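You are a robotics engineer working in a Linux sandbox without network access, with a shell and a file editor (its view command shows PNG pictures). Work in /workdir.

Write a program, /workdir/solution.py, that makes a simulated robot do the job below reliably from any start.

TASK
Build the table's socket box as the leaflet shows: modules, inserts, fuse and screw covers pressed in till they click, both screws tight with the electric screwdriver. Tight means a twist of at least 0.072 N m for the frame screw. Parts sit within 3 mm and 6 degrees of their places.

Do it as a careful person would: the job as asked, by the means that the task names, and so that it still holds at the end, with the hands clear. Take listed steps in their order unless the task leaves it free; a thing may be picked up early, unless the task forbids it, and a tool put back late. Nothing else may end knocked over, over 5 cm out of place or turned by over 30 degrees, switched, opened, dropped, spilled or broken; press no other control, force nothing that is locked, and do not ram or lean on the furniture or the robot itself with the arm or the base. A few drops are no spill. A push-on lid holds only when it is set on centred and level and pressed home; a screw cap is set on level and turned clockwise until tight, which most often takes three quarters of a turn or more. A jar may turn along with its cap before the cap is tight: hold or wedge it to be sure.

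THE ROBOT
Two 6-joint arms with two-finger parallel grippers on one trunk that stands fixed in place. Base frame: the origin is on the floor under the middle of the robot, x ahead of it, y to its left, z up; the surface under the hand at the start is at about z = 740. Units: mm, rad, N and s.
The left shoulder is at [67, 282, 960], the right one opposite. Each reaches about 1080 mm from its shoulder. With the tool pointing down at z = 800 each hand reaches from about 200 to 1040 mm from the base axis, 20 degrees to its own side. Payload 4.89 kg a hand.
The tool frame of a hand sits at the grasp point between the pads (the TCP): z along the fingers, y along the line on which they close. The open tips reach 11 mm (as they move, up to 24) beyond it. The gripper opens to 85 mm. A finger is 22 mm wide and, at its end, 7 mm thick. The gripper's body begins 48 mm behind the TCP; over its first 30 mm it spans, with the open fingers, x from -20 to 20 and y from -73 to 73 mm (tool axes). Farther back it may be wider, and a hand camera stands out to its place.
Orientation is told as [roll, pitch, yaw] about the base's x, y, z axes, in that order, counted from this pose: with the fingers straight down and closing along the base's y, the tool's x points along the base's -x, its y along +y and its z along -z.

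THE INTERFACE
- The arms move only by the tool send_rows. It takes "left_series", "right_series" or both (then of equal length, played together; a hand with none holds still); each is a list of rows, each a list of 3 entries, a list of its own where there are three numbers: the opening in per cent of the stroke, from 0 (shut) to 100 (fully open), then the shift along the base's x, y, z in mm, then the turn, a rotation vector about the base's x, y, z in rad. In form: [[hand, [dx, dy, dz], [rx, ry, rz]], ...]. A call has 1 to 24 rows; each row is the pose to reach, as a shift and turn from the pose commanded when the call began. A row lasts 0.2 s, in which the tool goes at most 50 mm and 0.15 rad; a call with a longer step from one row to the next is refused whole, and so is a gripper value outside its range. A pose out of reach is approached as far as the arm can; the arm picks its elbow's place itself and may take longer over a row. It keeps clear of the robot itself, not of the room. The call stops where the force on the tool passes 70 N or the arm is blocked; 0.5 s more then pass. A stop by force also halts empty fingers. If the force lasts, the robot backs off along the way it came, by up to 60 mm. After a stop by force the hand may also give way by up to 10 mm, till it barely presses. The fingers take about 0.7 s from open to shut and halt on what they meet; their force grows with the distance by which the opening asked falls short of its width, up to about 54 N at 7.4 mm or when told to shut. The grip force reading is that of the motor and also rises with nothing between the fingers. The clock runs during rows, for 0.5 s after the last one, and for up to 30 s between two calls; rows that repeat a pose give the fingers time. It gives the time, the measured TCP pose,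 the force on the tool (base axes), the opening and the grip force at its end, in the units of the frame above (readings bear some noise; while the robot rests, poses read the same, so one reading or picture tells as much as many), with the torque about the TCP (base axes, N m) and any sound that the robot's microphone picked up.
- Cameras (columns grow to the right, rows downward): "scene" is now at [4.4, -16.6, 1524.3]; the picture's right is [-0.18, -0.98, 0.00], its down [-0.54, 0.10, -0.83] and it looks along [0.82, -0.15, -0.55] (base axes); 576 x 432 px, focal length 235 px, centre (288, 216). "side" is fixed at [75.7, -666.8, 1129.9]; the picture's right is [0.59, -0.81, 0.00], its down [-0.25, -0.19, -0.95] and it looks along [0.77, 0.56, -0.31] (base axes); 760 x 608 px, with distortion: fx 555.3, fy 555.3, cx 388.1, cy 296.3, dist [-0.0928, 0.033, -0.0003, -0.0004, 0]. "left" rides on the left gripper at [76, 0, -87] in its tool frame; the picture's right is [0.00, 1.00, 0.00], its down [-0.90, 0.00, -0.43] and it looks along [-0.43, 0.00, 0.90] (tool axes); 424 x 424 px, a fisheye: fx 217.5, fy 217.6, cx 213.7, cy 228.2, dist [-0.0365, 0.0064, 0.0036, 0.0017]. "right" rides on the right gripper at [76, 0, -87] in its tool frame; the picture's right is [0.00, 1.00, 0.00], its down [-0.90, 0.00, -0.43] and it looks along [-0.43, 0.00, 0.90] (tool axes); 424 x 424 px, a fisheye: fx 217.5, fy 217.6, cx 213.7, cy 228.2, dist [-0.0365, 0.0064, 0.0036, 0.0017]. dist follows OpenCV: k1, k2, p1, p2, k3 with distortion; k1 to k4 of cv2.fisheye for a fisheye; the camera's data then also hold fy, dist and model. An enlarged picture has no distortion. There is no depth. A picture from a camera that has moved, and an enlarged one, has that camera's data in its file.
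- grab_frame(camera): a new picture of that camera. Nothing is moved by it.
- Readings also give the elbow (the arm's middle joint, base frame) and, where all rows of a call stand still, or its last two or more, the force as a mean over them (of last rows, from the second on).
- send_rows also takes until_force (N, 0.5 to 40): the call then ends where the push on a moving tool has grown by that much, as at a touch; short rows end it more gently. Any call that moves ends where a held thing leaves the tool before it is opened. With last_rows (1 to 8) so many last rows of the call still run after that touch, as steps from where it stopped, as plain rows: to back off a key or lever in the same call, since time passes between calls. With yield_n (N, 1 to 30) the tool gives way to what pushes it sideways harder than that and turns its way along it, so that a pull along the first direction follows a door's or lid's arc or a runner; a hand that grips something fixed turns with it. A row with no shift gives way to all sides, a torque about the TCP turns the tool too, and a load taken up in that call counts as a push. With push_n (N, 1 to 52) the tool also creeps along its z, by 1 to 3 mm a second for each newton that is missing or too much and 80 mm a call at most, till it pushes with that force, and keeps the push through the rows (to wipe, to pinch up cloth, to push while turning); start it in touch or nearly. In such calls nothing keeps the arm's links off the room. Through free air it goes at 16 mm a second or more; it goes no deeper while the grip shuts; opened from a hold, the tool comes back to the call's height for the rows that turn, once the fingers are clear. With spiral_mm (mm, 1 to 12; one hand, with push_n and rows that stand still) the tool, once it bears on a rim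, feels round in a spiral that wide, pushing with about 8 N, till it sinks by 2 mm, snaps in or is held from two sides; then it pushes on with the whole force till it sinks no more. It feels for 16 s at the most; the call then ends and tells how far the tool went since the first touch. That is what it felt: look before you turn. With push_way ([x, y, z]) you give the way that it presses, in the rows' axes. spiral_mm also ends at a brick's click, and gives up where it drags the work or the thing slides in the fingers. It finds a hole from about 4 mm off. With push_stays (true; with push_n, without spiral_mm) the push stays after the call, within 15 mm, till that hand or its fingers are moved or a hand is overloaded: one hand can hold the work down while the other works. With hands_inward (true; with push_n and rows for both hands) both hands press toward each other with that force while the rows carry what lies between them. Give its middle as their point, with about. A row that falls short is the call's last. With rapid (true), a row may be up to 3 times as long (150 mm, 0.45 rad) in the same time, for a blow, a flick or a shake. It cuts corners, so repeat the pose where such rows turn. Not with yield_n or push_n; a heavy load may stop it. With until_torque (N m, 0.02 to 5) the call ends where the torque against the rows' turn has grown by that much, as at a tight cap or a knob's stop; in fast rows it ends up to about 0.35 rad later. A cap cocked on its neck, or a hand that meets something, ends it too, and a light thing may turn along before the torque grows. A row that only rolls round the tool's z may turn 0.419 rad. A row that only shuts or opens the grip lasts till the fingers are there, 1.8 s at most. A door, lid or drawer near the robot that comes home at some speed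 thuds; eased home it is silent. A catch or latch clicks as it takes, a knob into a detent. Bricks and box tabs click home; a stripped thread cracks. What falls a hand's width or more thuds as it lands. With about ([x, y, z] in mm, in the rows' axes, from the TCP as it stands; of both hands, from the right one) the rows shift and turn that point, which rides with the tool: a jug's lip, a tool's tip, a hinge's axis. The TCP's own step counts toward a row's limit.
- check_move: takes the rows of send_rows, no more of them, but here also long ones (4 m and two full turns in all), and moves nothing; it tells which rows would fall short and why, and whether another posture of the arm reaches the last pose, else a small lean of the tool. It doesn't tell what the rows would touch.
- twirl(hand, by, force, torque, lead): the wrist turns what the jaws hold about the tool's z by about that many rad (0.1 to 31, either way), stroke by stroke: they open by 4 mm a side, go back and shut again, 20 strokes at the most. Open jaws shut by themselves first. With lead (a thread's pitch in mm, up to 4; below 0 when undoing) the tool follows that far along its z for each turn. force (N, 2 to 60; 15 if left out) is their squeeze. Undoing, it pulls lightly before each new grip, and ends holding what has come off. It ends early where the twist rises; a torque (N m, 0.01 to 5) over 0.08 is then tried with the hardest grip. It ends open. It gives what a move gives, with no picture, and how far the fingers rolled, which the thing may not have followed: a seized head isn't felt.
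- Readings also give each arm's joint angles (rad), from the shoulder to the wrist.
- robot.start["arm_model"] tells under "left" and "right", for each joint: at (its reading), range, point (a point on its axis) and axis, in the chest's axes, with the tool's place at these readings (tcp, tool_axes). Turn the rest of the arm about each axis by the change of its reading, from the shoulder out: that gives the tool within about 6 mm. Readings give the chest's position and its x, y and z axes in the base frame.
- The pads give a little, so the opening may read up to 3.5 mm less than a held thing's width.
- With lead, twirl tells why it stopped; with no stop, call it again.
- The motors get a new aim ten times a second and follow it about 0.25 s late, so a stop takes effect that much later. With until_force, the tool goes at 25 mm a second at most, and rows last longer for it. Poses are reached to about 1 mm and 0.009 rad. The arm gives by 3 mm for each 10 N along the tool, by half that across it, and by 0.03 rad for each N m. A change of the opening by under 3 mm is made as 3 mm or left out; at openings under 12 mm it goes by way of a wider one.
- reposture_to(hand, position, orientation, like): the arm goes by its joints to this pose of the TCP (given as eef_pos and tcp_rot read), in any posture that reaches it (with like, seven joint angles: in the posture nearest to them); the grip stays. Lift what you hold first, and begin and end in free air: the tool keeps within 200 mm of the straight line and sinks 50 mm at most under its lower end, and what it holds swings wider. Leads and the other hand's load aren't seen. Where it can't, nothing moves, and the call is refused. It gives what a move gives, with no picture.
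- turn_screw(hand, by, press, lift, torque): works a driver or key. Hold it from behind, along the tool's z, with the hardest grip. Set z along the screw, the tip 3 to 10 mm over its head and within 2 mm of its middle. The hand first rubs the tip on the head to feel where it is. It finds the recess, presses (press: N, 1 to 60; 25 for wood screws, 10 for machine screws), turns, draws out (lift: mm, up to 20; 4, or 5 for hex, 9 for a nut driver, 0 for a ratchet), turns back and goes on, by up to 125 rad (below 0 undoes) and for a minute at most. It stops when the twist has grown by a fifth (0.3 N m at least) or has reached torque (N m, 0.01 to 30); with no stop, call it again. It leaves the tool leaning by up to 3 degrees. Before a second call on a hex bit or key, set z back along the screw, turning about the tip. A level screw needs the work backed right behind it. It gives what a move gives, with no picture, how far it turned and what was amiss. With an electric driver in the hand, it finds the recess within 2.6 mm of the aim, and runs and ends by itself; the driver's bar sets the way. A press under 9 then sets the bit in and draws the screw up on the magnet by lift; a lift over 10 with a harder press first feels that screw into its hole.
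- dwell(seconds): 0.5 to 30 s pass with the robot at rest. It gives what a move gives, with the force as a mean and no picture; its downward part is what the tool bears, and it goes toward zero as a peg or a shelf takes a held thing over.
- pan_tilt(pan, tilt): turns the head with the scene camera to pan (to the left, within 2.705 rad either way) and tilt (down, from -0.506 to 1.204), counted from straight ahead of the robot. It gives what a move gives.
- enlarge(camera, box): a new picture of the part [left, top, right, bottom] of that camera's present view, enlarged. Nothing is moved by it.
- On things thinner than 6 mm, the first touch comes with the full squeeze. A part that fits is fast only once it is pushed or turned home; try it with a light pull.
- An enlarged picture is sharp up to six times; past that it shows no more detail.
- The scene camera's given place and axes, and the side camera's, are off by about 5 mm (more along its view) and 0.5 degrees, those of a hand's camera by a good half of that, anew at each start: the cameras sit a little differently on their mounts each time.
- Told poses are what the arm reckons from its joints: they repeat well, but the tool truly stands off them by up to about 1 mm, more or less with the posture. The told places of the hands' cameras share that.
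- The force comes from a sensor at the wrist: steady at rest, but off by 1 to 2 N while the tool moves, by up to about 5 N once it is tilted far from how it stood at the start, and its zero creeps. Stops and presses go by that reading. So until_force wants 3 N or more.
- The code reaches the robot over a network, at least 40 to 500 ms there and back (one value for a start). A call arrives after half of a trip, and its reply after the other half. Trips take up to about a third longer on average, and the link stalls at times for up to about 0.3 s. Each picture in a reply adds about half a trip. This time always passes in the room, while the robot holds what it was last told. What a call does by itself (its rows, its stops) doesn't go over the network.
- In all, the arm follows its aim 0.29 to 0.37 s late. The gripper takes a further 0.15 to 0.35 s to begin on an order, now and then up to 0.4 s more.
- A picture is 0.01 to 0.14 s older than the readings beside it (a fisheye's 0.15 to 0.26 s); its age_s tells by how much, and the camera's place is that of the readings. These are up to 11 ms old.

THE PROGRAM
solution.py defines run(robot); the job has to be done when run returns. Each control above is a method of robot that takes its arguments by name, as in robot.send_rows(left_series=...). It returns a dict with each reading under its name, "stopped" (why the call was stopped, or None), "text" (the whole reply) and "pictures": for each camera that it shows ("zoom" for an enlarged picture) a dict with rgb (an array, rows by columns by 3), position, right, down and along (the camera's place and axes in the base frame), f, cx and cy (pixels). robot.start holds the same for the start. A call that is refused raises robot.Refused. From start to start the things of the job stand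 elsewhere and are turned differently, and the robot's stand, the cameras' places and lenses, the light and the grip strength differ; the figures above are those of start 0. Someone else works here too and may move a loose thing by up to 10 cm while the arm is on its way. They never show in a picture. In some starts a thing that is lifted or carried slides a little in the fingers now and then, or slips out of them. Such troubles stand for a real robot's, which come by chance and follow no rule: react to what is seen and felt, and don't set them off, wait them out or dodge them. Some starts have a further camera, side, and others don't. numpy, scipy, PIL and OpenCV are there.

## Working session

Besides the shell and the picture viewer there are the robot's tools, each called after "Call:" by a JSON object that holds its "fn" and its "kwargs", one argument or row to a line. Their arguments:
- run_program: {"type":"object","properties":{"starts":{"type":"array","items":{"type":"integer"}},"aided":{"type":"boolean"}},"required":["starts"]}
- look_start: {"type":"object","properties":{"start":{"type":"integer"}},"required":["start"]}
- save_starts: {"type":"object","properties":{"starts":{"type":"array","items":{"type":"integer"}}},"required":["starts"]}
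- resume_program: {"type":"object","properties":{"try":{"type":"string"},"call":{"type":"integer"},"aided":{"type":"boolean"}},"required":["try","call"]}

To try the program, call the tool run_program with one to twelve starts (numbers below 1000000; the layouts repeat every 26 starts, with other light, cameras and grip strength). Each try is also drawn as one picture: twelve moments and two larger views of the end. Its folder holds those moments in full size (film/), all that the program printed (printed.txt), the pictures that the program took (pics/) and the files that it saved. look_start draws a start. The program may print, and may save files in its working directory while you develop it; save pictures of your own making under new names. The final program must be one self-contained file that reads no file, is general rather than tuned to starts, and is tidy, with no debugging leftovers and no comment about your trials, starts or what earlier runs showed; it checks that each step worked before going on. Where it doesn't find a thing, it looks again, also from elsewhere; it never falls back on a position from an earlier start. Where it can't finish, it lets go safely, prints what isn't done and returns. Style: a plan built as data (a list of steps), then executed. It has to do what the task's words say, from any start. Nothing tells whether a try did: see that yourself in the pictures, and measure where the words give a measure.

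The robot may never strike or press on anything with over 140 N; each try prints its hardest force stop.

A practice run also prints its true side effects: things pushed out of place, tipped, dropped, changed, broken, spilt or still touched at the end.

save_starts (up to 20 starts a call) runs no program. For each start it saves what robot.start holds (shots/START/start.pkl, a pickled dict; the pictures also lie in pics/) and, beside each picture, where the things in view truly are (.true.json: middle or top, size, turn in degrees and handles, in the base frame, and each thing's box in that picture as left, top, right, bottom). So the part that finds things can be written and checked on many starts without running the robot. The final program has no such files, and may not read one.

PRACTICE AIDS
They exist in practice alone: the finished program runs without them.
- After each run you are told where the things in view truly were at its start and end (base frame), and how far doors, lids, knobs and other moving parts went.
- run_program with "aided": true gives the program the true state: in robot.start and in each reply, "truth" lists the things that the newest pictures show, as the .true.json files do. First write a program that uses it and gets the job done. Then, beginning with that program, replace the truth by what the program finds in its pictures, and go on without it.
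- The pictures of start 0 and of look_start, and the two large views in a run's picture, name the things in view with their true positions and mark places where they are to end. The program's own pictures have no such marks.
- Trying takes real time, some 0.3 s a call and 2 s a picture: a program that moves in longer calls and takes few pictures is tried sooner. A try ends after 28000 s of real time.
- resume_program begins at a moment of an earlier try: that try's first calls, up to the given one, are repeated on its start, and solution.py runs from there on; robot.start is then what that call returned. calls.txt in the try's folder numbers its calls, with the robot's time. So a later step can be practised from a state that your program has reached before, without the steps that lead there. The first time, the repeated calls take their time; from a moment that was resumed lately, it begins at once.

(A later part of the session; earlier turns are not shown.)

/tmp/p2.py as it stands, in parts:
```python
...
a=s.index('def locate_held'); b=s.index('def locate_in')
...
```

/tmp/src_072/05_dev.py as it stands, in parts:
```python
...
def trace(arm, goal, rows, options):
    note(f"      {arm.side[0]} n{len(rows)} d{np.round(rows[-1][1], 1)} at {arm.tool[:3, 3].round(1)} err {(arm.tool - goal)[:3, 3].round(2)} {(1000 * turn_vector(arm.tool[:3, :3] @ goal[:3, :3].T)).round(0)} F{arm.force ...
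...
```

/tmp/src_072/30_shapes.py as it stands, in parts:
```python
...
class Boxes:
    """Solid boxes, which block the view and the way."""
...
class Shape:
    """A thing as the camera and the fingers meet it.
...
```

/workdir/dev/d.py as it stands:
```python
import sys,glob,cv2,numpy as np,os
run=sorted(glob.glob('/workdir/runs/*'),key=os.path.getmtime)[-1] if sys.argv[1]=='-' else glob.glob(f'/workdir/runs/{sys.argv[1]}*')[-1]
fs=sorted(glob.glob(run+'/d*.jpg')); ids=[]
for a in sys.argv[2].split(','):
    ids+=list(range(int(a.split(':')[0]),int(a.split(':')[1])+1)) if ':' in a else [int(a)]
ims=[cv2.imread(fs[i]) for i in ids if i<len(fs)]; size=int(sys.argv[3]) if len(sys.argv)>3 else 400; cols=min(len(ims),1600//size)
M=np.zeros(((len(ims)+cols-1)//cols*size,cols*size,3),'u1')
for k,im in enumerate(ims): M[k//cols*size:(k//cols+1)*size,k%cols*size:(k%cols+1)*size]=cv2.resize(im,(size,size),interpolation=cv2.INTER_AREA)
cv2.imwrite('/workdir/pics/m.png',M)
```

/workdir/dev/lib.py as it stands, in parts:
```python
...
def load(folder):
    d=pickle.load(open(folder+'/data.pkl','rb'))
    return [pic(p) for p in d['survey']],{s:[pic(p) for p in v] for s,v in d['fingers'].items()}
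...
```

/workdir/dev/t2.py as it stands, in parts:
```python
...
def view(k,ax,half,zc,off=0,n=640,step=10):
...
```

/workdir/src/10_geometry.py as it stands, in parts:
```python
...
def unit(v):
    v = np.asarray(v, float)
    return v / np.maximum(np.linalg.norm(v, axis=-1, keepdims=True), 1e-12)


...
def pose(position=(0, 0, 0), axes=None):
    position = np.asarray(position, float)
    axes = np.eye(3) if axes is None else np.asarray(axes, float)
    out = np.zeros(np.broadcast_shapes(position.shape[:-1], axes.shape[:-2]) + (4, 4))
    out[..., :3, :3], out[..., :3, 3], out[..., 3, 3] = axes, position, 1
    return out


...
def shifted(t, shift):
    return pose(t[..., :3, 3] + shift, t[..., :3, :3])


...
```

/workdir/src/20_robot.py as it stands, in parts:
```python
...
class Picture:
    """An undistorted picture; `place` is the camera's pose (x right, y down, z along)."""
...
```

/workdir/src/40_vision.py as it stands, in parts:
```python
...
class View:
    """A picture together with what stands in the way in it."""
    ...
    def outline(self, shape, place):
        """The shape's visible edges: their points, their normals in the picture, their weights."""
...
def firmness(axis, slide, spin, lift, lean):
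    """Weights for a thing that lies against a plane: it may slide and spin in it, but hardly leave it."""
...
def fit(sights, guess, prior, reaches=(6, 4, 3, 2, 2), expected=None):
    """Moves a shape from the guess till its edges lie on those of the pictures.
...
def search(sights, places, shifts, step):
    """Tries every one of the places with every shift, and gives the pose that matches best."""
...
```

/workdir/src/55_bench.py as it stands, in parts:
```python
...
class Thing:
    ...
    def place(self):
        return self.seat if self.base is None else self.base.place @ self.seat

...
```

```bash
cd /workdir; tail -8 runs/075_start88/trace.txt | cut -c1-400; ls -la --time-style=full-iso runs/075_start88/trace.txt runs/075_start88/calls.txt runs/075_start88/printed.txt runs/075_start88/d053.pkl runs/075_start88/d000.pkl runs/075_start87/trace.txt  runs/075_start87/d000.pkl; free -g; nproc; dmesg 2>/dev/null | tail -5; cat /sys/fs/cgroup/memory.max /sys/fs/cgroup/memory.events /sys/fs/cgroup/memory.peak 2>/dev/null; df -h /workdir | tail -1; cat src/05_dev.py
```

```text
      r n2 d[ 0.5 -0.6  0.4] at [ 672.1 -274.6  782.8] err [-0.46  0.38 -0.26] [-1. -5. -4.] F[ 2.  0. -0.] w24.8   
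      r n20 d[  0.    0.  -27.5] at [ 672.7 -274.7  761.4] err [0.21 0.22 5.89] [-3. -6. -5.] F[ 3. -1.  0.] w24.8 {'until_force': 4} stopped in row 18 (right hand): the force on the tool changed by as much as was asked; the commanded pose now lies on the row's line, as far along as the tool got 
      r n11 d[-0.2 -0.2 -5.9] at [ 672.8 -275.   761.5] err [ 0.31 -0.08  5.99] [-2.  2.  3.] F[ 2. -1.  0.] w24.8 {'until_force': 4} stopped in row 5 (right hand): the force on the tool changed by as much as was asked; the commanded pose now lies on the row's line, as far along as the tool got 
  take: touched -0.2 floor 1.1 force [ 2. -1.  0.]
      r n2 d[-0.2  0.   1. ] at [ 672.5 -274.9  762.6] err [-0.06  0.08  0.07] [6. 1. 3.] F[ 2. -0. -1.] w24.8   
      r n1 d[0. 0. 0.] at [ 672.5 -274.9  762.7] err [-0.03  0.04  0.14] [3. 1. 2.] F[ 2. -0. -0.] w17.2   
  take: width 17.2 force [ 2. -0. -0.] seat [0.1 0.1 0.2]
      r n3 d[ 0.  0. 10.] at [ 672.4 -274.7  772.3] err [-0.12  0.23 -0.31] [2. 0. 1.] F[ 2. -0. -1.] w17.2   
-rw-r--r-- 1 agent agent 689783 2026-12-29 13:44:12.033346495 +0000 runs/075_start87/d000.pkl
-rw-r--r-- 1 agent agent 142366 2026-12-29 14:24:52.948439786 +0000 runs/075_start87/trace.txt
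-rw-r--r-- 1 agent agent   6960 1970-01-01 00:00:00.000000000 +0000 runs/075_start88/calls.txt
-rw-r--r-- 1 agent agent 689783 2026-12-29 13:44:30.336613118 +0000 runs/075_start88/d000.pkl
-rw-r--r-- 1 agent agent 571534 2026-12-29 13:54:41.660390641 +0000 runs/075_start88/d053.pkl
-rw-r--r-- 1 agent agent      0 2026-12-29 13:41:02.470517402 +0000 runs/075_start88/printed.txt
-rw-r--r-- 1 agent agent  43189 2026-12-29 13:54:48.030556869 +0000 runs/075_start88/trace.txt
               total        used        free      shared  buff/cache   available
Mem:               3           0           2           0           0           3
Swap:              0           0           0
2
/dev/vda        252G   18G   64G  22% /
VERBOSE = 1
DEBUG = []
def note(text, level=1):
    if level <= VERBOSE: print(text)
def describe(m):
    def lean(t): return round(math.degrees(math.acos(min(1,-t[2,2])))*(1 if t[2,0]>=0 else -1))
    return f"{m.side[0]} w{m.grasp.widths:.0f} {lean(m.source@m.grasp.tools)}>{lean(m.target@m.grasp.tools)} c{m.cost:.1f}"+("" if m.arrives else f" via {m.target[:2,3].round(0)} z{m.target[2,2]:.0f}")
SHOTS = []
def shot(label, view, shape, guess, place):
    import pickle
    p = view.picture
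    im = cv2.resize((255 * (p.rgb / 255.) ** 0.75).astype('u1'), None, fx=1.5, fy=1.5, interpolation=cv2.INTER_CUBIC)
    pts, ac, w = view.outline(shape, place)
    for q, ww in zip(p.project(pts), w):
        cv2.circle(im, tuple(np.round(((q + .5) * 1.5 - .5) * 8).astype(int)), 7, (255, 255, 0) if ww > 0.5 else (0, 255, 255), -1, cv2.LINE_AA, 3)
    im = np.ascontiguousarray(im[::-1, ::-1]); n = len(SHOTS); SHOTS.append(label)
    cv2.putText(im, f'{n} {label}', (4, 22), 0, 0.75, (0, 255, 255), 2)
    cv2.imwrite(f'd{n:03d}.jpg', im[:, :, ::-1], [cv2.IMWRITE_JPEG_QUALITY, 85])
    pickle.dump(dict(label=label, picture=dict(rgb=p.rgb, place=p.place, f=p.f, centre=p.centre, tool=p.tool, opening=p.opening, table=p.table),
                     blockers=(view.blockers.poses, view.blockers.halves), edges=shape.edges.astype('f4'), spots=shape.spots.astype('f4'), colours=shape.colours,
                     boxes=(shape.boxes.poses, shape.boxes.halves), guess=guess, place=place), open(f'd{n:03d}.pkl', 'wb'))
    return n
def note(text, level=1):
    open('trace.txt', 'a').write(text + '\n')
    if level <= VERBOSE: print(text)
def trace(arm, goal, rows, options):
    note(f"      {arm.side[0]} n{len(rows)} d{np.round(rows[-1][1], 1)} at {arm.tool[:3, 3].round(1)} err {(arm.tool - goal)[:3, 3].round(2)} {(1000 * turn_vector(arm.tool[:3, :3] @ goal[:3, :3].T)).round(0)} F{arm.force.round(0)} w{arm.opening} {options or ''} {arm.stopped or ''} {[l for l in arm.text.splitlines() if l.startswith('heard')] or ''}", 9)
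class Counting:
    def __init__(s, robot, n=0): s._r, s.n, s.start, s.Refused, s.last = robot, n, robot.start, robot.Refused, robot.start
    def __getattr__(s, name):
        f = getattr(s._r, name)
        def g(**k):
            r = f(**k); s.n += 1; s.last = r
            for t in r.get('truth') or []: TRUTH[t['name'] + str(t.get('id', ''))] = t
            return r
        return g
TRUTH = {}
def checkpoint(b, label):
    import pickle
    n = b.arms['left'].robot.n
    st = dict(things={k: (None if t.base is None else getattr(t.base, 'name', None) or t.base.side, t.seat) for k, t in b.things.items()},
              arms={s: {k: (v.name if k == 'held' and v else v) for k, v in a.__dict__.items() if k != 'robot'} for s, a in b.arms.items()},
              on_table=b.top.on_table, n=n, head=dict(b.head.whole.__dict__), flags={k: {f: v for f, v in t.__dict__.items() if f not in ('kind', 'base', 'seat')} for k, t in b.things.items()})
    pickle.dump(st, open(f'ck{n}.pkl', 'wb')); note(f'ck {n} {label}', 2)
def restore(robot, run, n):
    import pickle, glob
    st = pickle.load(open(glob.glob(f"/workdir/runs/{run}/ck{n}.pkl")[-1], 'rb'))
    robot = Counting(robot, n)
    b = Bench.__new__(Bench); b.things = {k: Thing(k) for k in THINGS}; b.arms = {}
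    for s, d in st['arms'].items():
        a = b.arms[s] = Arm.__new__(Arm); a.__dict__.update(d); a.robot = robot; a.heard = ''; a.torque = getattr(a, 'torque', np.zeros(3)); a.held = a.held and b.things[a.held]
    for k, (base, seat) in st['things'].items():
        b[k].base, b[k].seat = base and (b.things.get(base) or b.arms[base]), seat
    for k, f in st.get('flags', {}).items(): b[k].__dict__.update(f)
    import re
    lay = int(re.search(r'start(\d+)', run).group(1))
    b.head = Head.__new__(Head); b.head.robot = robot
    if 'head' in st: b.head.whole = st['head']
    else:
        lens = pickle.load(open(f'/workdir/shots/{lay}/start.pkl', 'rb'))['pictures']['scene']
        b.head.whole = Picture(np.asarray(lens["rgb"]), camera_place(lens), lens["f"], np.array([lens["cx"], lens["cy"]]))
    if isinstance(b.head.whole, dict): b.head.whole = Picture(**b.head.whole)
    b.top = TopView.__new__(TopView); b.top.on_table = st['on_table']
    return b
def true_of(arm, thing, place):
    ts = arm.robot.last.get('truth') or []
    ts = [t for t in ts if 'centre' in t]
    if not ts: return ''
    t = min(ts, key=lambda t: np.linalg.norm(np.array(t['centre']) - place[:3, 3]))
    d = np.array(t['centre']) - place[:3, 3]
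    return f"true-est {d.round(1)} tilt {t.get('tilt')}/{np.degrees(np.arccos(np.clip(place[2, 2], -1, 1))):.0f}" if np.linalg.norm(d) < 25 else ''
```

```bash
cd /workdir; cat src/20_robot.py; cat dev/offl.py; cat src/10_geometry.py
```

```text
# ----------------------------------------------------------------------------
# The robot: kinematics, body, motion and cameras
# ----------------------------------------------------------------------------

SIDES = {"right": 1.0, "left": -1.0}
ARM_BASE = np.array([60.0, -420.0, 960.0])      # of the right arm; the left is its mirror image
UPPER_ARM, FOREARM, SIDE_STEP, WRIST_LINK, TOOL_LENGTH = 425.0, 392.0, 134.0, 100.0, 242.0
MAX_STRETCH, MAX_ROLL = 808.0, 2.95
STROKE, PAD_HALF = 85.0, 11.0


def tip_length(opening):
    """How far the finger tips reach beyond the TCP at this opening."""
    return math.sqrt(57.15 ** 2 - (opening / 2 - 5.5) ** 2) - 32.3


class Posture:
    """The arm's posture for one or many tool poses, elbow up and wrist ahead."""

    def __init__(self, side, tools):
        flip = np.array([1, SIDES[side], 1])
        pointing, back = tools[..., :3, 2] * flip, tools[..., :3, 0] * flip
        wrist = tools[..., :3, 3] * flip - TOOL_LENGTH * pointing - ARM_BASE
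        radius = np.maximum(np.hypot(wrist[..., 0], wrist[..., 1]), SIDE_STEP + 1)
        swing = np.arctan2(wrist[..., 1], wrist[..., 0]) - np.arcsin(SIDE_STEP / radius)
        ahead, inward = heading(swing), heading(swing + math.pi / 2)
        link = unit(np.cross(pointing, inward))
        knuckle = wrist - WRIST_LINK * link
        out, up = (knuckle * ahead).sum(-1), knuckle[..., 2]
        self.stretch = np.hypot(out, up)
        cosine = (UPPER_ARM ** 2 + self.stretch ** 2 - FOREARM ** 2) / (2 * UPPER_ARM * self.stretch)
        lift = np.arctan2(up, out) + np.arccos(np.clip(cosine, -1, 1))
        elbow = UPPER_ARM * (np.cos(lift)[..., None] * ahead + np.sin(lift)[..., None] * Z)
        self.roll = np.arctan2(-(back * np.cross(pointing, link)).sum(-1), -(back * link).sum(-1))
        pitch = np.arctan2(link[..., 2], (link * ahead).sum(-1))
        self.ok = ((self.stretch < MAX_STRETCH) & (out > 180) & (np.abs(self.roll) < MAX_ROLL)
                   & (np.abs((pointing * inward).sum(-1)) < 0.9) & (pitch > -1.1) & (pitch < 1.5))
        forearm_end = knuckle - SIDE_STEP * inward
        joints = [wrist, wrist - 30 * pointing, wrist - 50 * link, knuckle + 25 * inward,
                  knuckle - 20 * inward, knuckle - 75 * inward]
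        joints += [forearm_end + (elbow - forearm_end) * k for k in (0, 0.12, 0.24, 0.36, 0.5)]
        self.centres = (np.stack(joints, -2) + ARM_BASE) * flip
        self.radii = np.array([45, 45, 45, 50, 50, 50, 52, 50, 50, 50, 50.0])


def rolled_tools(side, positions, pointings, rolls):
    """Tool poses from their places, the way they point and the last joint's angle."""
    pointings = unit(pointings)
    tools = pose(positions, tool_axes(np.cross(pointings, X + 0.3 * Z), pointings))
    extra = (rolls - Posture(side, tools).roll) * SIDES[side]
    return tools @ pose(axes=turn(extra[..., None] * Z))


@lru_cache(None)
def hand_balls(opening):
    """The gripper as balls (x, y, z, radius) in the tool frame; the first 28 are the pads."""
    half, tip, balls = opening / 2, tip_length(opening), []
    for sign in (-1, 1):
        for y in (half + 1.5, half + 5.5):
            balls += [(x, sign * y, tip - 1.5, 1.5) for x in (-9.9, 0, 9.9)]
            balls += [(x, sign * y, tip - z, 1.5) for x in (-9.9, 9.9) for z in (10, 20)]
    crank = 0.56 - math.asin((half - 5.5) / 57.15)
    coupler = np.linspace((half + 25.5, tip - 51), (30.6 + 31.8 * math.cos(crank), 31.8 * math.sin(crank) - 83.3), 5)
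    for sign in (-1, 1):
        balls += [(x, sign * (half + 8), tip - z, 5) for x in (-5, 5) for z in (11, 21, 31)]
        balls += [(x, sign * (half + 7.5), tip - 44.5, 8) for x in (-13, 0, 13)]
        balls += [(x, sign * y, z, 10) for x in (-7, 7) for y, z in coupler]
    balls += [(0, 0, -72, 24), (0, -24, -80, 22), (0, 24, -80, 22), (-42, 0, -98, 21)]
    balls += [(0, 0, z, 42) for z in (-128, -160, -195)]
    balls += [(82, 0, -98, 23), (52, 0, -113, 12)]
    return np.array(balls, float)


@dataclass
class Picture:
    """An undistorted picture; `place` is the camera's pose (x right, y down, z along)."""
    rgb: np.ndarray
    place: np.ndarray
    f: float
    centre: np.ndarray
    tool: np.ndarray = None         # the pose and opening of the hand that took it
    opening: float = STROKE
    table: np.ndarray = None        # the table's colour as this camera sees it
    cache: dict = field(default_factory=dict)

    @property
    def eye(self):
        return self.place[:3, 3]

    def project(self, points):
        local = (np.asarray(points, float) - self.eye) @ self.place[:3, :3]
        return self.f * local[..., :2] / np.maximum(local[..., 2:], 1.0) + self.centre

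    def inside(self, pixels, border=3):
        size = np.array(self.rgb.shape[1::-1])
        return ((pixels >= border) & (pixels < size - 1 - border)).all(-1)

    def scale(self, point):
        """Pixels to the millimetre at this point."""
        return self.f / max((point - self.eye) @ self.place[:3, 2], 1.0)


def ask(robot, control, **arguments):
    try:
        return getattr(robot, control)(**arguments)
    except robot.Refused as refusal:
        raise Trouble(f"{control} was refused ({refusal})") from None


def camera_place(data):
    axes = np.stack([data["right"], data["down"], data["along"]], 1)
    return pose(data["position"], Rotation.from_matrix(axes).as_matrix())


class Arm:
    """One arm, with its gripper and its camera."""

    def __init__(self, robot, side):
        self.robot, self.side = robot, side
        self.lens = robot.start["pictures"][side]
        self.asked_opening = STROKE
        self.heard = ""
        self._read(robot.start)
        self.aim, self.readings = self.tool, 1
        self.mount = inverse(self.tool) @ camera_place(self.lens)
        self.camera_fix = np.eye(4)         # from the told to the true place of the camera
        self.table = None                   # the table's colour as this camera sees it
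        self.held = None                    # the thing between the fingers

    @property
    def place(self):
        return self.tool

    def _read(self, reply):
        get = lambda name: reply[f"{self.side}_{name}"]
        self.tool = pose(get("eef_pos"), Rotation.from_euler("xyz", get("tcp_rot")).as_matrix() @ DOWN)
        self.force, self.torque = np.array(get("wrist_force")), np.array(get("wrist_torque"))
        self.opening = get("grip_width")
        self.stopped = reply["stopped"]
        self.text = reply["text"]  # dev
        self.heard += "".join(line for line in reply["text"].split("\n") if line.startswith("heard"))

    def send(self, tools, **options):
        """Plays these tool poses as rows; False if the call was stopped."""
        while len(tools):
            part, tools = tools[:20], tools[20:]
            rows = [[round(100 * self.asked_opening / STROKE, 2),
                     (t[:3, 3] - self.aim[:3, 3]).round(3).tolist(),
                     turn_vector(t[:3, :3] @ self.aim[:3, :3].T).round(5).tolist()] for t in part]
            self._read(ask(self.robot, "send_rows", **{f"{self.side}_series": rows}, **options))
            trace(self, part[-1], rows, options)
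            # The commanded pose isn't told: the readings since the last stop are averaged for it.
            distance, angle = gap(part[-1], self.tool)
            lost = self.stopped or "push_n" in options or distance > 2.5 or angle > 0.03
            self.readings = 1 if lost else min(self.readings + 1, 6)
            self.aim = between(part[-1], self.tool, 1 / self.readings)
            if self.stopped and (self.held or "left the tool" not in self.stopped):
                return False
            if self.stopped:        # the hand has only come clear of a thing, and goes on
                tools = [*part[np.argmin([np.dot(gap(t, self.tool), (1, 300)) for t in part]):], *tools]
        return True

    def line(self, goal, step=30.0, **options):
        """Moves straight to the goal, by rows of at most `step` mm."""
        distance, angle = gap(goal, self.aim)
        count = max(1, math.ceil(distance / step), math.ceil(angle / 0.12))
        return self.send([between(self.aim, goal, (k + 1) / count) for k in range(count)] + [goal], **options)

    def reach(self, goal, step=10.0):
        """Moves straight to the goal, also out of a push, in which the arm has given way."""
        for _ in range(10):
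            if not self.line(goal, step):
                break
            if gap(goal, self.tool)[0] < 2.5:
                return
        raise Trouble(f"the {self.side} arm did not get through ({self.stopped})")

    def rise(self, height, step=10.0):
        self.reach(shifted(self.aim, height * Z), step)

    def feel(self, depth, step=1.5, force=4.0):
        """Goes gently down by `depth` mm; True if it touched something on the way."""
        return not self.line(shifted(self.aim, -depth * Z), step, until_force=force)

    def touch(self, depth, step=1.5, force=3.0):
        """The tool's height where it meets something within `depth` mm, felt till that repeats; else None."""
        goal, lowest = shifted(self.aim, -depth * Z), np.inf
        while not self.line(goal, step, until_force=force) or self.tool[2, 3] > goal[2, 3] + 2.5:
            if self.tool[2, 3] > lowest - 0.5:
                return min(lowest, self.tool[2, 3])
            lowest, step = self.tool[2, 3], 0.6
        return None

    def push(self, force, rows=5, **options):
        """Presses straight down with this force."""
        self.send([self.aim] * rows, push_n=force, push_way=[0, 0, -1], **options)

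    def grip(self, opening):
        """Opens or shuts the fingers, and gives the width that they come to."""
        self.asked_opening = float(np.clip(opening, 0, STROKE))
        self.send([self.aim])
        return self.opening

    def camera(self, tool):
        return tool @ self.mount @ self.camera_fix

    def photo(self, point, radius):
        """An enlarged picture of the ball with this radius round the point."""
        local = point_of(inverse(self.camera(self.tool)), point)
        angle = math.atan2(math.hypot(*local[:2]), local[2])
        half = np.clip(self.lens["f"] * math.atan(radius / np.linalg.norm(local)), 36, 110)
        away = min(self.lens["f"] * angle * (1 - 0.035 * angle ** 2), 215 - 1.3 * half)
        spot = away * unit(local[:2]) + [self.lens["cx"], self.lens["cy"]]
        spot = np.clip(spot, half, np.array(self.lens["rgb"].shape[1::-1]) - half)
        box = [int(v) for v in (*(spot - half), *(spot + half))]
        data = ask(self.robot, "enlarge", camera=self.side, box=box)["pictures"]["zoom"]
        return Picture(np.asarray(data["rgb"]), self.camera(self.tool), data["f"],
                       np.array([data["cx"], data["cy"]]) - 0.5, self.tool, self.opening, self.table)


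class Head:
    """The head's camera, which is never turned."""

    def __init__(self, robot):
        self.robot, lens = robot, robot.start["pictures"]["scene"]
        self.whole = Picture(np.asarray(lens["rgb"]), camera_place(lens), lens["f"], np.array([lens["cx"], lens["cy"]]))

    def photo(self, point, arm):
        """An enlarged picture of what lies round the point, where this arm works."""
        half = np.array([44, 33])
        spot = np.clip(self.whole.project(point), half, self.whole.rgb.shape[1::-1] - half)
        box = [int(v) for v in (*(spot - half), *(spot + half))]
        data = ask(self.robot, "enlarge", camera="scene", box=box)["pictures"]["zoom"]
        rgb = np.asarray(data["rgb"])
        return Picture(rgb, camera_place(data), data["f"], np.array([data["cx"], data["cy"]]) - 0.5,
                       arm.tool, arm.opening, np.median(rgb[::4, ::4], (0, 1)) + 3)
exec(open('/workdir/dev/lib.py').read())
def state(run,n):
    st=pickle.load(open(glob.glob(f'/workdir/runs/{run}/ck{n}.pkl')[-1],'rb'))
    b=Bench.__new__(Bench); b.things={k:Thing(k) for k in THINGS}; b.arms={}
    for s,d in st['arms'].items():
        a=b.arms[s]=Arm.__new__(Arm); a.__dict__.update(d); a.held=a.held and b.things[a.held]
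    for k,(base,seat) in st['things'].items(): b[k].base,b[k].seat=base and (b.things.get(base) or b.arms[base]),seat
    for k,f in st.get('flags',{}).items(): b[k].__dict__.update(f)
    b.top=TopView.__new__(TopView); b.top.on_table=st['on_table']
    return b
def saved(run,n,arm,opening):
    d=json.load(open(f'/workdir/runs/{run}/pics/{n:03d}_zoom.json'))
    rgb=cv2.imread(f'/workdir/runs/{run}/pics/{n:03d}_zoom.png')[:,:,::-1].copy()
    tool=camera_place(d)@inverse(arm.mount)
    return Picture(rgb,arm.camera(tool),d['f'],np.array([d['cx'],d['cy']])-0.5,tool,opening,arm.table)
def rv(a,b): return np.degrees(turn_vector(a[:3,:3]@b[:3,:3].T))
import itertools
import math
from collections import Counter
from contextlib import suppress
from dataclasses import dataclass, field
from functools import lru_cache

import cv2
import numpy as np
from scipy.optimize import differential_evolution
from scipy.spatial.transform import Rotation

cv2.setNumThreads(1)

# ----------------------------------------------------------------------------
# Geometry: poses are 4 x 4 matrices in the base frame, in mm and rad
# ----------------------------------------------------------------------------

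X, Y, Z = np.eye(3)
TABLE = 740.0


class Trouble(Exception):
    """A step did not go as planned; the caller may look again and retry."""


def unit(v):
    v = np.asarray(v, float)
    return v / np.maximum(np.linalg.norm(v, axis=-1, keepdims=True), 1e-12)


def turn(vector):
    return Rotation.from_rotvec(np.asarray(vector, float)).as_matrix()


def turn_vector(matrix):
    return Rotation.from_matrix(matrix).as_rotvec()


def pose(position=(0, 0, 0), axes=None):
    position = np.asarray(position, float)
    axes = np.eye(3) if axes is None else np.asarray(axes, float)
    out = np.zeros(np.broadcast_shapes(position.shape[:-1], axes.shape[:-2]) + (4, 4))
    out[..., :3, :3], out[..., :3, 3], out[..., 3, 3] = axes, position, 1
    return out


def inverse(t):
    back = np.swapaxes(t[..., :3, :3], -1, -2)
    return pose(-(back @ t[..., :3, 3:])[..., 0], back)


def apply(t, points):
    return np.asarray(points, float) @ np.swapaxes(t[..., :3, :3], -1, -2) + t[..., None, :3, 3]


def point_of(t, point):
    return t[..., :3, :3] @ np.asarray(point, float) + t[..., :3, 3]


def shifted(t, shift):
    return pose(t[..., :3, 3] + shift, t[..., :3, :3])


def twisted(t, twist, pivot):
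    """The pose t, turned about the pivot and shifted; twist = (shift, turn)."""
    spin = turn(twist[3:])
    return pose(spin @ (t[:3, 3] - pivot) + pivot + twist[:3], spin @ t[:3, :3])


def between(a, b, share):
    """The pose that lies this share of the way from a to b."""
    twist = np.concatenate([b[:3, 3] - a[:3, 3], turn_vector(b[:3, :3] @ a[:3, :3].T)])
    return twisted(a, share * twist, a[:3, 3])


def gap(a, b):
    """Distance and angle between two poses."""
    return (np.linalg.norm(a[:3, 3] - b[:3, 3]),
            np.linalg.norm(turn_vector(a[:3, :3] @ b[:3, :3].T)))


def heading(angle):
    return np.stack([np.cos(angle), np.sin(angle), np.zeros_like(angle)], -1)


def tool_axes(closing, pointing):
    """Tool axes from the fingers' closing line and the way they point."""
    closing, pointing = np.broadcast_arrays(unit(closing), unit(pointing))
    return np.stack([np.cross(closing, pointing), closing, pointing], -1)


DOWN = tool_axes(Y, -Z)
```

```bash
cd /workdir; cat > dev/t91.py <<'E'
import re,glob,collections,numpy as np
np.set_printoptions(suppress=True,precision=1,linewidth=200)
D=collections.defaultdict(list)
for f in sorted(glob.glob('runs/07[25]_start*/trace.txt')):
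    step=None; conf=None
    for l in open(f):
        if l.startswith('ck '): step=' '.join(l.split()[2:]); conf=None
        m=re.search(r'confirm (\S+(?: carrier)?) (\S+) \[(.*)\]',l)
        if m: conf=(m.group(1),float(m.group(2)),np.array(m.group(3).split(),float))
        m=re.search(r'in: touched (\w+) sunk (\S+) of (\S+)',l)
        if m and conf and conf[0]=='housing' and m.group(1)=='True':
            D[step].append((float(m.group(2)),conf[2][2],conf[1]))
for k,v in D.items():
    v=np.array(v); a=v[:,0]; b=v[:,0]-v[:,1]
    ok=np.abs(a-np.median(a))<(3 if 'cover' not in k else 9)
    print(f'{k:36s} n{len(v)} inl {ok.sum()} vision {np.median(a):.1f}±{a[ok].std():.2f} prior {np.median(b):.1f}±{b[ok].std():.2f} half ±{(a-v[:,1]/2)[ok].std():.2f} dz {v[:,1].mean():.1f}±{v[:,1].std():.2f} score {v[:,2].mean():.2f}', a[~ok])
    if 'cover' in k or 'screw' in k: print('   ',np.sort(a),'\n   ',np.sort(b))
E
python3 dev/t91.py; sed -n '/^class Kind/,$p' src/35_parts.py
```

```text
3 fit in the switch                  n24 inl 18 vision 12.6±0.62 prior 13.0±0.75 half ±0.63 dz -0.5±0.56 score 0.86 [3.5 4.4 4.3 3.1 3.  4.5]
4 fit in the mains 1                 n24 inl 20 vision 12.4±0.67 prior 13.1±0.81 half ±0.70 dz -0.7±0.47 score 0.88 [3.  2.6 2.9 3.2]
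5 fit in the mains 2                 n24 inl 20 vision 12.4±0.60 prior 13.1±0.79 half ±0.66 dz -0.7±0.49 score 0.87 [3.2 3.  2.7 3.8]
6 fit in the charger                 n24 inl 19 vision 12.8±0.59 prior 13.4±0.71 half ±0.60 dz -0.6±0.58 score 0.86 [4.7 4.  2.7 3.4 3.6]
7 fit carrier the grey carrier       n23 inl 18 vision 12.4±0.57 prior 13.0±0.83 half ±0.67 dz -0.6±0.51 score 0.92 [2.7 3.5 3.3 3.3 3.6]
8 fit carrier the beige carrier      n22 inl 17 vision 12.4±0.54 prior 12.9±0.60 half ±0.50 dz -0.4±0.51 score 0.91 [3.8 3.9 2.7 3.6 7. ]
9 fit in the fuse                    n15 inl 13 vision 6.3±1.15 prior 7.1±1.29 half ±1.20 dz -0.9±0.61 score 0.83 [2.8 1.3]
11 fit in the yellow insert          n11 inl 11 vision 0.6±0.46 prior 1.7±0.76 half ±0.54 dz -1.1±0.62 score 0.87 []
13 fit in the green insert           n7 inl 6 vision 0.8±0.79 prior 1.5±0.38 half ±0.43 dz -0.7±0.84 score 0.82 [7.8]
14 fit in the frame                  n11 inl 7 vision 2.4±1.08 prior 2.8±1.02 half ±1.03 dz -0.6±0.33 score 0.82 [11.8 12.5  5.8 12.7]
20 fit in the cover 1                n20 inl 20 vision 0.3±1.24 prior 0.5±1.55 half ±1.34 dz -0.5±0.83 score 0.78 []
    [-1.7 -1.4 -1.2 -0.8 -0.8 -0.4 -0.3 -0.2 -0.1  0.1  0.5  0.9  1.1  1.1  1.5  1.9  2.   2.   2.1  2.2] 
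    [-2.  -1.  -0.9 -0.5 -0.2 -0.1 -0.1  0.1  0.2  0.3  0.7  1.1  1.7  2.   2.5  2.5  2.5  3.   3.1  3.6]
21 fit in the cover 2                n23 inl 23 vision 0.0±1.78 prior 0.1±1.53 half ±1.58 dz -1.0±0.97 score 0.78 []
    [-2.6 -2.6 -2.3 -2.1 -2.  -1.8 -1.2 -1.1 -0.5 -0.3 -0.  -0.   0.2  1.   1.1  1.2  1.2  1.6  1.7  2.   2.2  3.   3.3] 
    [-0.9 -0.5 -0.3 -0.3 -0.2 -0.2 -0.2 -0.1 -0.1  0.   0.1  0.1  0.7  1.5  2.   2.1  2.3  2.5  2.5  2.5  2.9  3.9  4.5]
2 fit in the grommet                 n5 inl 5 vision 1.0±0.60 prior 1.5±0.52 half ±0.55 dz -0.7±0.18 score 0.88 []
1 fit in the inlet                   n4 inl 3 vision 1.4±0.22 prior 1.6±0.25 half ±0.06 dz -0.1±0.40 score 0.82 [12.6]
12 fit in the purple insert          n4 inl 4 vision 1.5±0.90 prior 1.5±1.25 half ±1.04 dz -0.3±0.67 score 0.87 []
16 put in the screw 2                n2 inl 2 vision 0.6±0.60 prior 1.1±0.90 half ±0.75 dz -0.5±0.30 score 0.76 []
    [-0.   1.2] 
    [0.2 2. ]
10 fit in the blue insert            n1 inl 1 vision 0.1±0.00 prior 1.7±0.00 half ±0.00 dz -1.6±0.00 score 0.87 []
class Kind:
    """One kind of part."""
    shape: Shape
    symmetry: int = 1           # how many turns about its z leave it the same; 0 if it is round
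    holds: tuple = ()
    rests: tuple = (UPRIGHT,)   # the ways in which it may lie: first the usual one, then the steadiest
    sink: float = 0.0           # how far it goes down from the rim of its place till it is home
    guided: float = 0.0         # how far of that the fingers must take it
    sure: float = 0.0           # and how far it must have gone, for it to be in and not on the rim
    springs: bool = False       # whether it may spring off if it is let go before it has clicked
    tops: tuple = ()            # the points at which it is pressed home
    pressing: float = 0.0       # the opening of the fingers that press it
    clicks: bool = True
    seen: float = 0.5           # the least score of a picture that shows it
    told: float = 0.45          # the least match of its tells when it is the right way round

    def height(self, axes):
        """How high its origin is above the table when it rests with these axes."""
        edges = self.shape.edges
        rounded = edges[:, :3] @ axes[2] - edges[:, 12] * np.linalg.norm(np.cross(edges[:, 3:6], axes[2]), axis=1)
        return -min(rounded.min(), (self.shape.boxes.corners() @ axes[2]).min())

    def rested(self, place, ground=TABLE):
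        """The pose nearest to this one in which it lies still on level ground."""
        ups = np.vstack([rest[2] @ self.alike()[:, :3, :3] for rest in self.rests]) @ place[:3, :3].T
        up = ups[ups[:, 2].argmax()]
        axes = turn(unit(np.cross(up, Z)) * math.acos(min(up[2], 1))) @ place[:3, :3]
        return pose([*place[:2, 3], ground + self.height(axes)], axes)

    def laid(self, place, rests, ground):
        """Poses in which it lies at this spot, in these ways; the first is nearest to the one given."""
        place, middle = self.rested(place, ground), point_of(place, self.shape.middle)
        others = [self.rested(pose(middle - rest @ self.shape.middle, rest), ground) for rest in rests
                  if (self.alike()[:, :3, :3] @ rest[2] @ place[2, :3]).max() < 0.98]
        return [place, *others]

    def swing(self, place):
        """By how much its heading may have been mistaken."""
        if self.symmetry == 0 and abs(place[2, 2]) > 0.9:
            return 0.0
        return math.pi if self.shape.size < 150 else 16 / self.shape.size

    def alike(self):
        """The turns that leave it the same."""
        count = self.symmetry or 24
        return pose(axes=turn(np.arange(count)[:, None] * math.tau / count * Z))


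def module(shape, symmetry=2, top=22.0, pressing=0.0):
    holds = (Hold(Y, 45, (-22, 0, -6), (22, 0, 22), 280), Hold(X, 45, (0, -22, -6), (0, 22, 22), 280),
             Hold(Y, 44, (-20, 0, -20), (20, 0, 6), 280, 0.2), Hold(X, 44, (0, -20, -20), (0, 20, 6), 280, 0.2))
    return Kind(shape, symmetry, holds, ANY_SIDE[:8 - 2 * symmetry],
                sink=32, guided=16, sure=9, tops=(top * Z,), pressing=pressing)


def tee(shape):
    holds = (Hold(X, 17, (0, -9, -12), (0, 9, 12), 170), Hold(Y, 30, (-8, 0, -12), (-1, 0, 12), 80, 0.1),
             Hold(Y, 20, (1, 0, -12), (8, 0, 12), 80, 0.2), Hold(Z, 26, (-8, -9, 0), (8, 9, 0), 170, 0.1))
    rests = (UPRIGHT, ON_ITS_BACK.T, ON_ITS_BACK, ON_ITS_SIDE, ON_ITS_SIDE @ turn(-0.507 * Z))
    if shape.tells:     # without them, it is the same either way up
        rests += tuple(rest @ END_FOR_END for rest in (UPRIGHT, *rests[3:]))
    return Kind(shape, 1, holds, rests, sink=26, guided=10, sure=8, tops=(13 * Z,), clicks=False)


def insert(colour):
    holds = (Hold(Y, 17, (-7, 0, -12), (7, 0, 12), 130), Hold(X, 15, (0, -8, -12), (0, 8, 12), 140),
             Hold(Z, 26, (-7, -8, 0), (7, 8, 0), 150))
    return Kind(insert_shape(colour), 2, holds, (ON_ITS_BACK, UPRIGHT, ON_ITS_SIDE, END_FOR_END),
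                sink=23, guided=9, sure=7.5, tops=(13 * Z,), told=0.12)


KINDS = {
    "leaflet": Kind(leaflet_shape()),
    "stand": Kind(stand_shape(), 2),
    "block": Kind(block_shape()),
    "driver": Kind(driver_shape(), 1, (Hold(X, 42, (0, -15, BIT + 62), (0, 15, BIT + 102), 600),),
                   sink=65.5, guided=65.5, sure=58),
    "housing": Kind(housing_shape(), 1,
                    (Hold(Y, 56, (-11, 0, -18), (11, 0, 20), 550), Hold(X, 3, (0, -12, -5), (0, 12, 20), 300, 0.5))),
    "frame": Kind(frame_shape(), 2, (Hold(Y, 56, (44, 0, -5), (66, 0, 5), 200),
                                     *(Hold(Y, 4.6, (44, y, -5), (66, y, 5), 200) for y in (-25.7, 25.7))),
                  sink=12, guided=12, sure=9, tops=((-168, 0, 5.5), (168, 0, 5.5)), clicks=False),
    "switch": module(switch_shape(), 1, pressing=32),
    "mains": module(mains_shape(), top=6.5),
    "charger": module(charger_shape()),
    "grey carrier": module(carrier_shape("grey")),
    "beige carrier": module(carrier_shape("beige")),
    "inlet": tee(inlet_shape()),
    "grommet": tee(tee_shape("red")),
    "fuse": Kind(fuse_shape(), 0, (Hold(Y, 12, (0, 0, -10), (0, 0, 13), 11),), (ON_ITS_BACK, END_FOR_END),
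                 sink=22, guided=8, sure=4.8, tops=(14 * Z,)),
    "cover": Kind(cover_shape(), 0, (Hold(Y, 16, (-1, 0, -4), (1, 0, 3), 18),), (UPRIGHT, ON_ITS_BACK, END_FOR_END),
                  sink=3.7, guided=3.7, sure=0.7, springs=True, tops=(5.5 * Z,)),
    "screw": Kind(screw_shape(), 0, (Hold(Y, 9, (-1.5, 0, 5.5), (1.5, 0, 8.5), 16),), (SCREW_REST, END_FOR_END),
                  sink=11.6, guided=4, sure=3, seen=0.4),
    **{f"{colour} insert": insert(colour) for colour in DECALS},
}
```

```bash
cd /workdir; python3 dev/d.py 075_start96 139,143,145,152,159,164 520
```

```text
(no output)
```

View /workdir/pics/m.png

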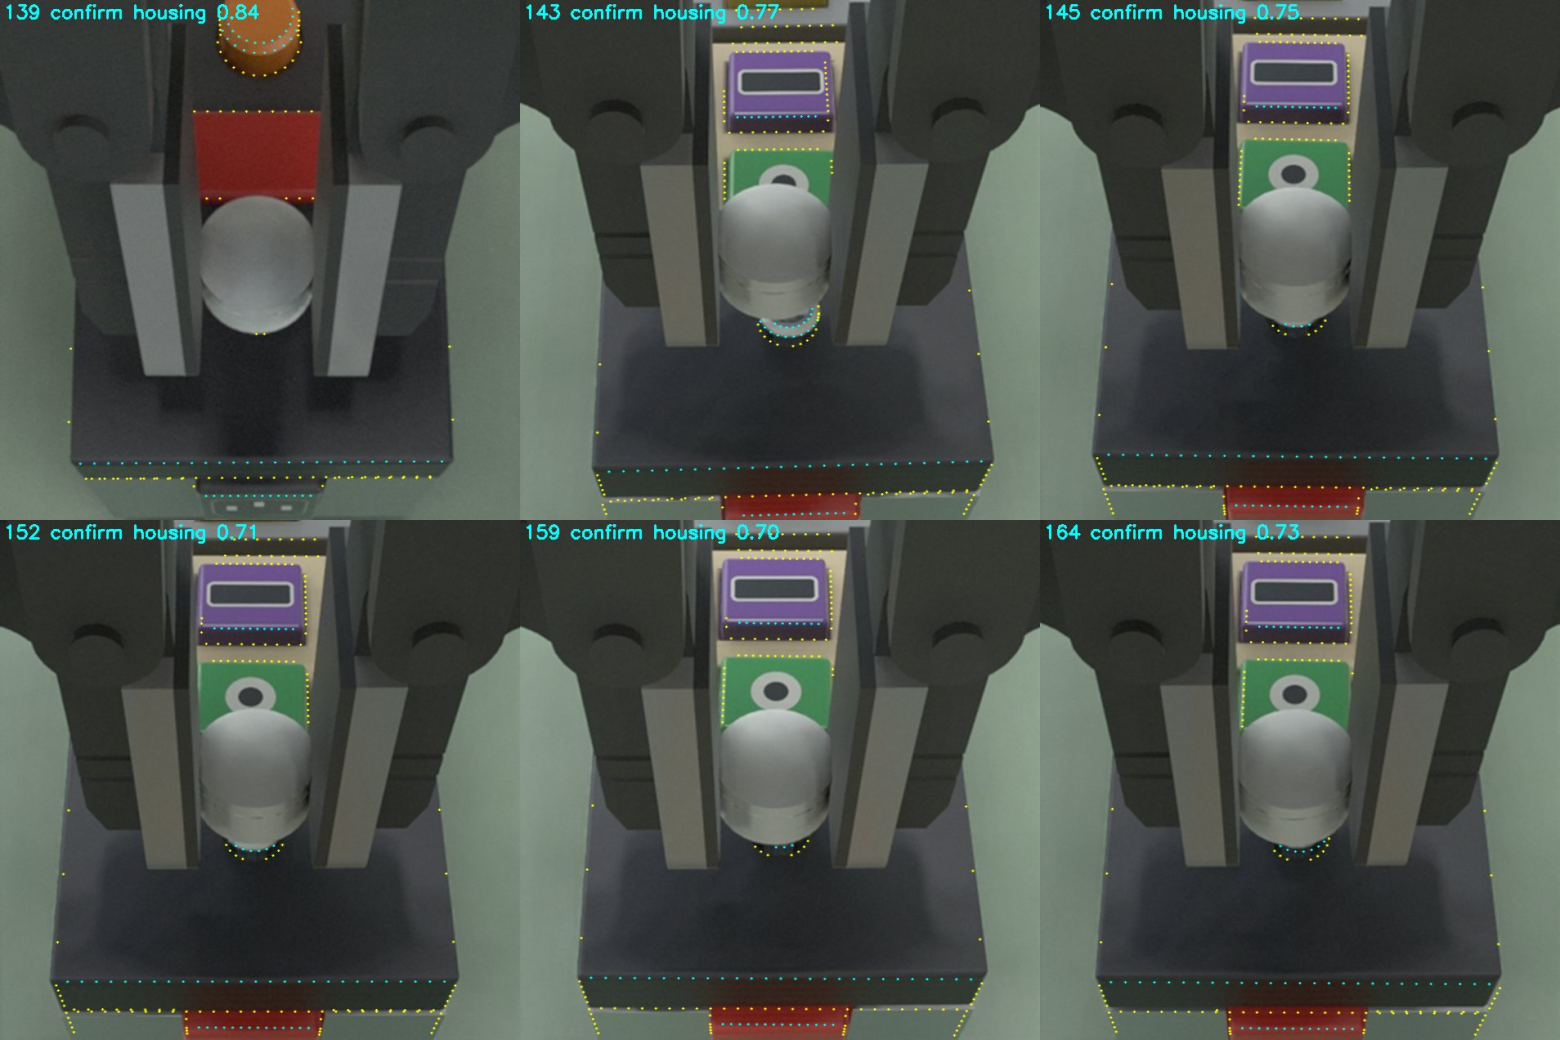

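```bash
cd /workdir; cat dev/d.py; cat > dev/t92.py <<'E'
exec(open('/workdir/dev/lib.py').read())
import re,collections
np.set_printoptions(suppress=True,precision=1,linewidth=220)
def loadshot(run,n):
    d=pickle.load(open(f'{run}/d{n:03d}.pkl','rb')); p=Picture(**d['picture']); v=View(p); v.blockers=Boxes(*d['blockers'])
    s=Shape(2); s.edges=d['edges'].astype(float); s.spots=d['spots'].astype(float); s.colours=d['colours']; s.boxes=Boxes(*d['boxes'])
    return v,s,d['guess'],d['place']
def settle2(shape, place, level, views, lift):
    sights, prior = [(view, shape) for view in views], firmness(Z, 3, 0.05, lift, 0.6 / shape.size)
    sight = unit(sum((view.outline(shape, place)[0] - view.picture.eye).sum(0) for view in views))
    fits = [fit(sights, shifted(place, step * sight), prior, expected=pose([*place[:2, 3], level], place[:3, :3]))
            for step in (0, -2.5, 2.5)]
    best, support = max(fits[1:], key=lambda found: found[1])
    return (best,support) if support > fits[0][1] + 0.02 else fits[0]
D=collections.defaultdict(list); LIFTS=(1,0.5,0.3,0.2,0.1)
for f in sorted(glob.glob('runs/07[25]_start*/trace.txt')):
    step=None; conf=None
    for l in open(f):
        if l.startswith('ck '): step=l.split()[2]; conf=None
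        m=re.search(r'#(\d+) confirm (\S+(?: carrier)?) (\S+) \[(.*)\]',l)
        if m: conf=(m.group(2),int(m.group(1)),np.array(m.group(4).split(),float))
        m=re.search(r'in: touched (\w+) sunk (\S+) of (\S+)',l)
        if m and conf and conf[0]=='housing' and m.group(1)=='True' and step!='14':
            v,s,g,p=loadshot(os.path.dirname(f),conf[1]); S=float(m.group(2))-conf[2][2]
            R=[settle2(s,p,g[2,3],[v],lift) for lift in LIFTS]
            k=int(step); key='module' if 3<=k<=8 else 'cover' if k>=20 else 'insert' if 10<=k<=13 else 'other'
            D[key].append([S+q[2,3]-g[2,3] for q,_ in R]+[S]+[sup for _,sup in R])
for k,v in D.items():
    v=np.array(v); print(k,len(v),'support',v[:,6:].mean(0).round(3).tolist())
    for j,lift in enumerate(LIFTS+(0,)):
        a=v[:,j]; ok=np.abs(v[:,0]-np.median(v[:,0]))<3
        print('  ',lift, np.sort(a) if k=='cover' else f'{a[ok].mean():.2f} ± {a[ok].std():.2f}')
E
python3 dev/t92.py
```

```text
import sys,glob,cv2,numpy as np,os
run=sorted(glob.glob('/workdir/runs/*'),key=os.path.getmtime)[-1] if sys.argv[1]=='-' else glob.glob(f'/workdir/runs/{sys.argv[1]}*')[-1]
fs=sorted(glob.glob(run+'/d*.jpg')); ids=[]
for a in sys.argv[2].split(','):
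    ids+=list(range(int(a.split(':')[0]),int(a.split(':')[1])+1)) if ':' in a else [int(a)]
ims=[cv2.imread(fs[i]) for i in ids if i<len(fs)]; size=int(sys.argv[3]) if len(sys.argv)>3 else 400; cols=min(len(ims),1600//size)
M=np.zeros(((len(ims)+cols-1)//cols*size,cols*size,3),'u1')
for k,im in enumerate(ims): M[k//cols*size:(k//cols+1)*size,k%cols*size:(k%cols+1)*size]=cv2.resize(im,(size,size),interpolation=cv2.INTER_AREA)
cv2.imwrite('/workdir/pics/m.png',M)
module 141 support [0.856, 0.855, 0.855, 0.849, 0.83]
   1 12.75 ± 0.64
   0.5 12.81 ± 0.63
   0.3 12.91 ± 0.64
   0.2 13.02 ± 0.68
   0.1 13.22 ± 0.75
   0 13.36 ± 0.77
other 26 support [0.785, 0.782, 0.776, 0.755, 0.725]
   1 3.51 ± 2.27
   0.5 3.59 ± 2.30
   0.3 3.74 ± 2.38
   0.2 4.01 ± 2.46
   0.1 4.30 ± 2.59
   0 4.38 ± 2.52
insert 23 support [0.836, 0.837, 0.835, 0.811, 0.748]
   1 0.72 ± 0.80
   0.5 0.75 ± 0.79
   0.3 0.84 ± 0.80
   0.2 1.01 ± 0.79
   0.1 1.32 ± 0.80
   0 1.59 ± 0.81
cover 43 support [0.728, 0.728, 0.72, 0.701, 0.671]
   1 [-2.6 -2.6 -2.4 -2.1 -2.1 -1.8 -1.6 -1.5 -1.2 -1.1 -1.1 -0.8 -0.7 -0.4 -0.4 -0.3 -0.3 -0.2 -0.1 -0.1 -0.   0.2  0.2  0.2  0.9  0.9  1.1  1.1  1.1  1.2  1.2  1.5  1.7  1.7  1.9  2.   2.   2.   2.1  2.2  2.3  3.   3.1]
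   0.5 [-2.5 -2.3 -2.1 -2.1 -1.9 -1.8 -1.6 -1.4 -1.3 -1.1 -1.  -0.8 -0.7 -0.4 -0.4 -0.3 -0.2 -0.2 -0.1 -0.   0.1  0.1  0.2  0.3  0.4  0.9  1.1  1.1  1.1  1.2  1.2  1.4  1.7  1.9  2.   2.   2.   2.   2.1  2.2  2.3  2.9  3.2]
   0.3 [-1.9 -1.9 -1.8 -1.7 -1.6 -1.6 -1.3 -1.3 -1.1 -1.  -0.7 -0.7 -0.6 -0.5 -0.4 -0.3 -0.3 -0.2 -0.2 -0.1 -0.1 -0.   0.1  0.2  0.3  0.4  1.1  1.2  1.2  1.2  1.4  1.6  1.7  1.8  2.   2.   2.   2.1  2.2  2.3  2.3  2.9  3.5]
   0.2 [-1.7 -1.6 -1.6 -1.4 -1.4 -1.2 -1.  -1.  -0.9 -0.7 -0.7 -0.7 -0.5 -0.4 -0.3 -0.3 -0.2 -0.2 -0.1  0.   0.   0.   0.1  0.1  0.4  0.9  1.2  1.3  1.3  1.3  1.6  1.8  1.8  2.   2.   2.1  2.1  2.2  2.2  2.7  2.8  3.6  4.1]
   0.1 [-1.6 -1.4 -1.1 -1.1 -1.  -0.9 -0.8 -0.7 -0.4 -0.4 -0.3 -0.3 -0.3 -0.2 -0.1 -0.1 -0.1 -0.1 -0.   0.   0.   0.1  0.1  0.4  1.2  1.5  1.6  1.7  1.7  1.8  1.8  2.   2.   2.   2.1  2.2  2.2  2.4  2.6  2.8  3.1  3.8  4.2]
   0 [-2.  -1.  -0.9 -0.9 -0.5 -0.5 -0.3 -0.3 -0.2 -0.2 -0.2 -0.2 -0.1 -0.1 -0.1 -0.1  0.   0.1  0.1  0.1  0.2  0.3  0.7  0.7  1.1  1.5  1.7  2.   2.   2.1  2.3  2.5  2.5  2.5  2.5  2.5  2.5  2.9  3.   3.1  3.6  3.9  4.5]
```

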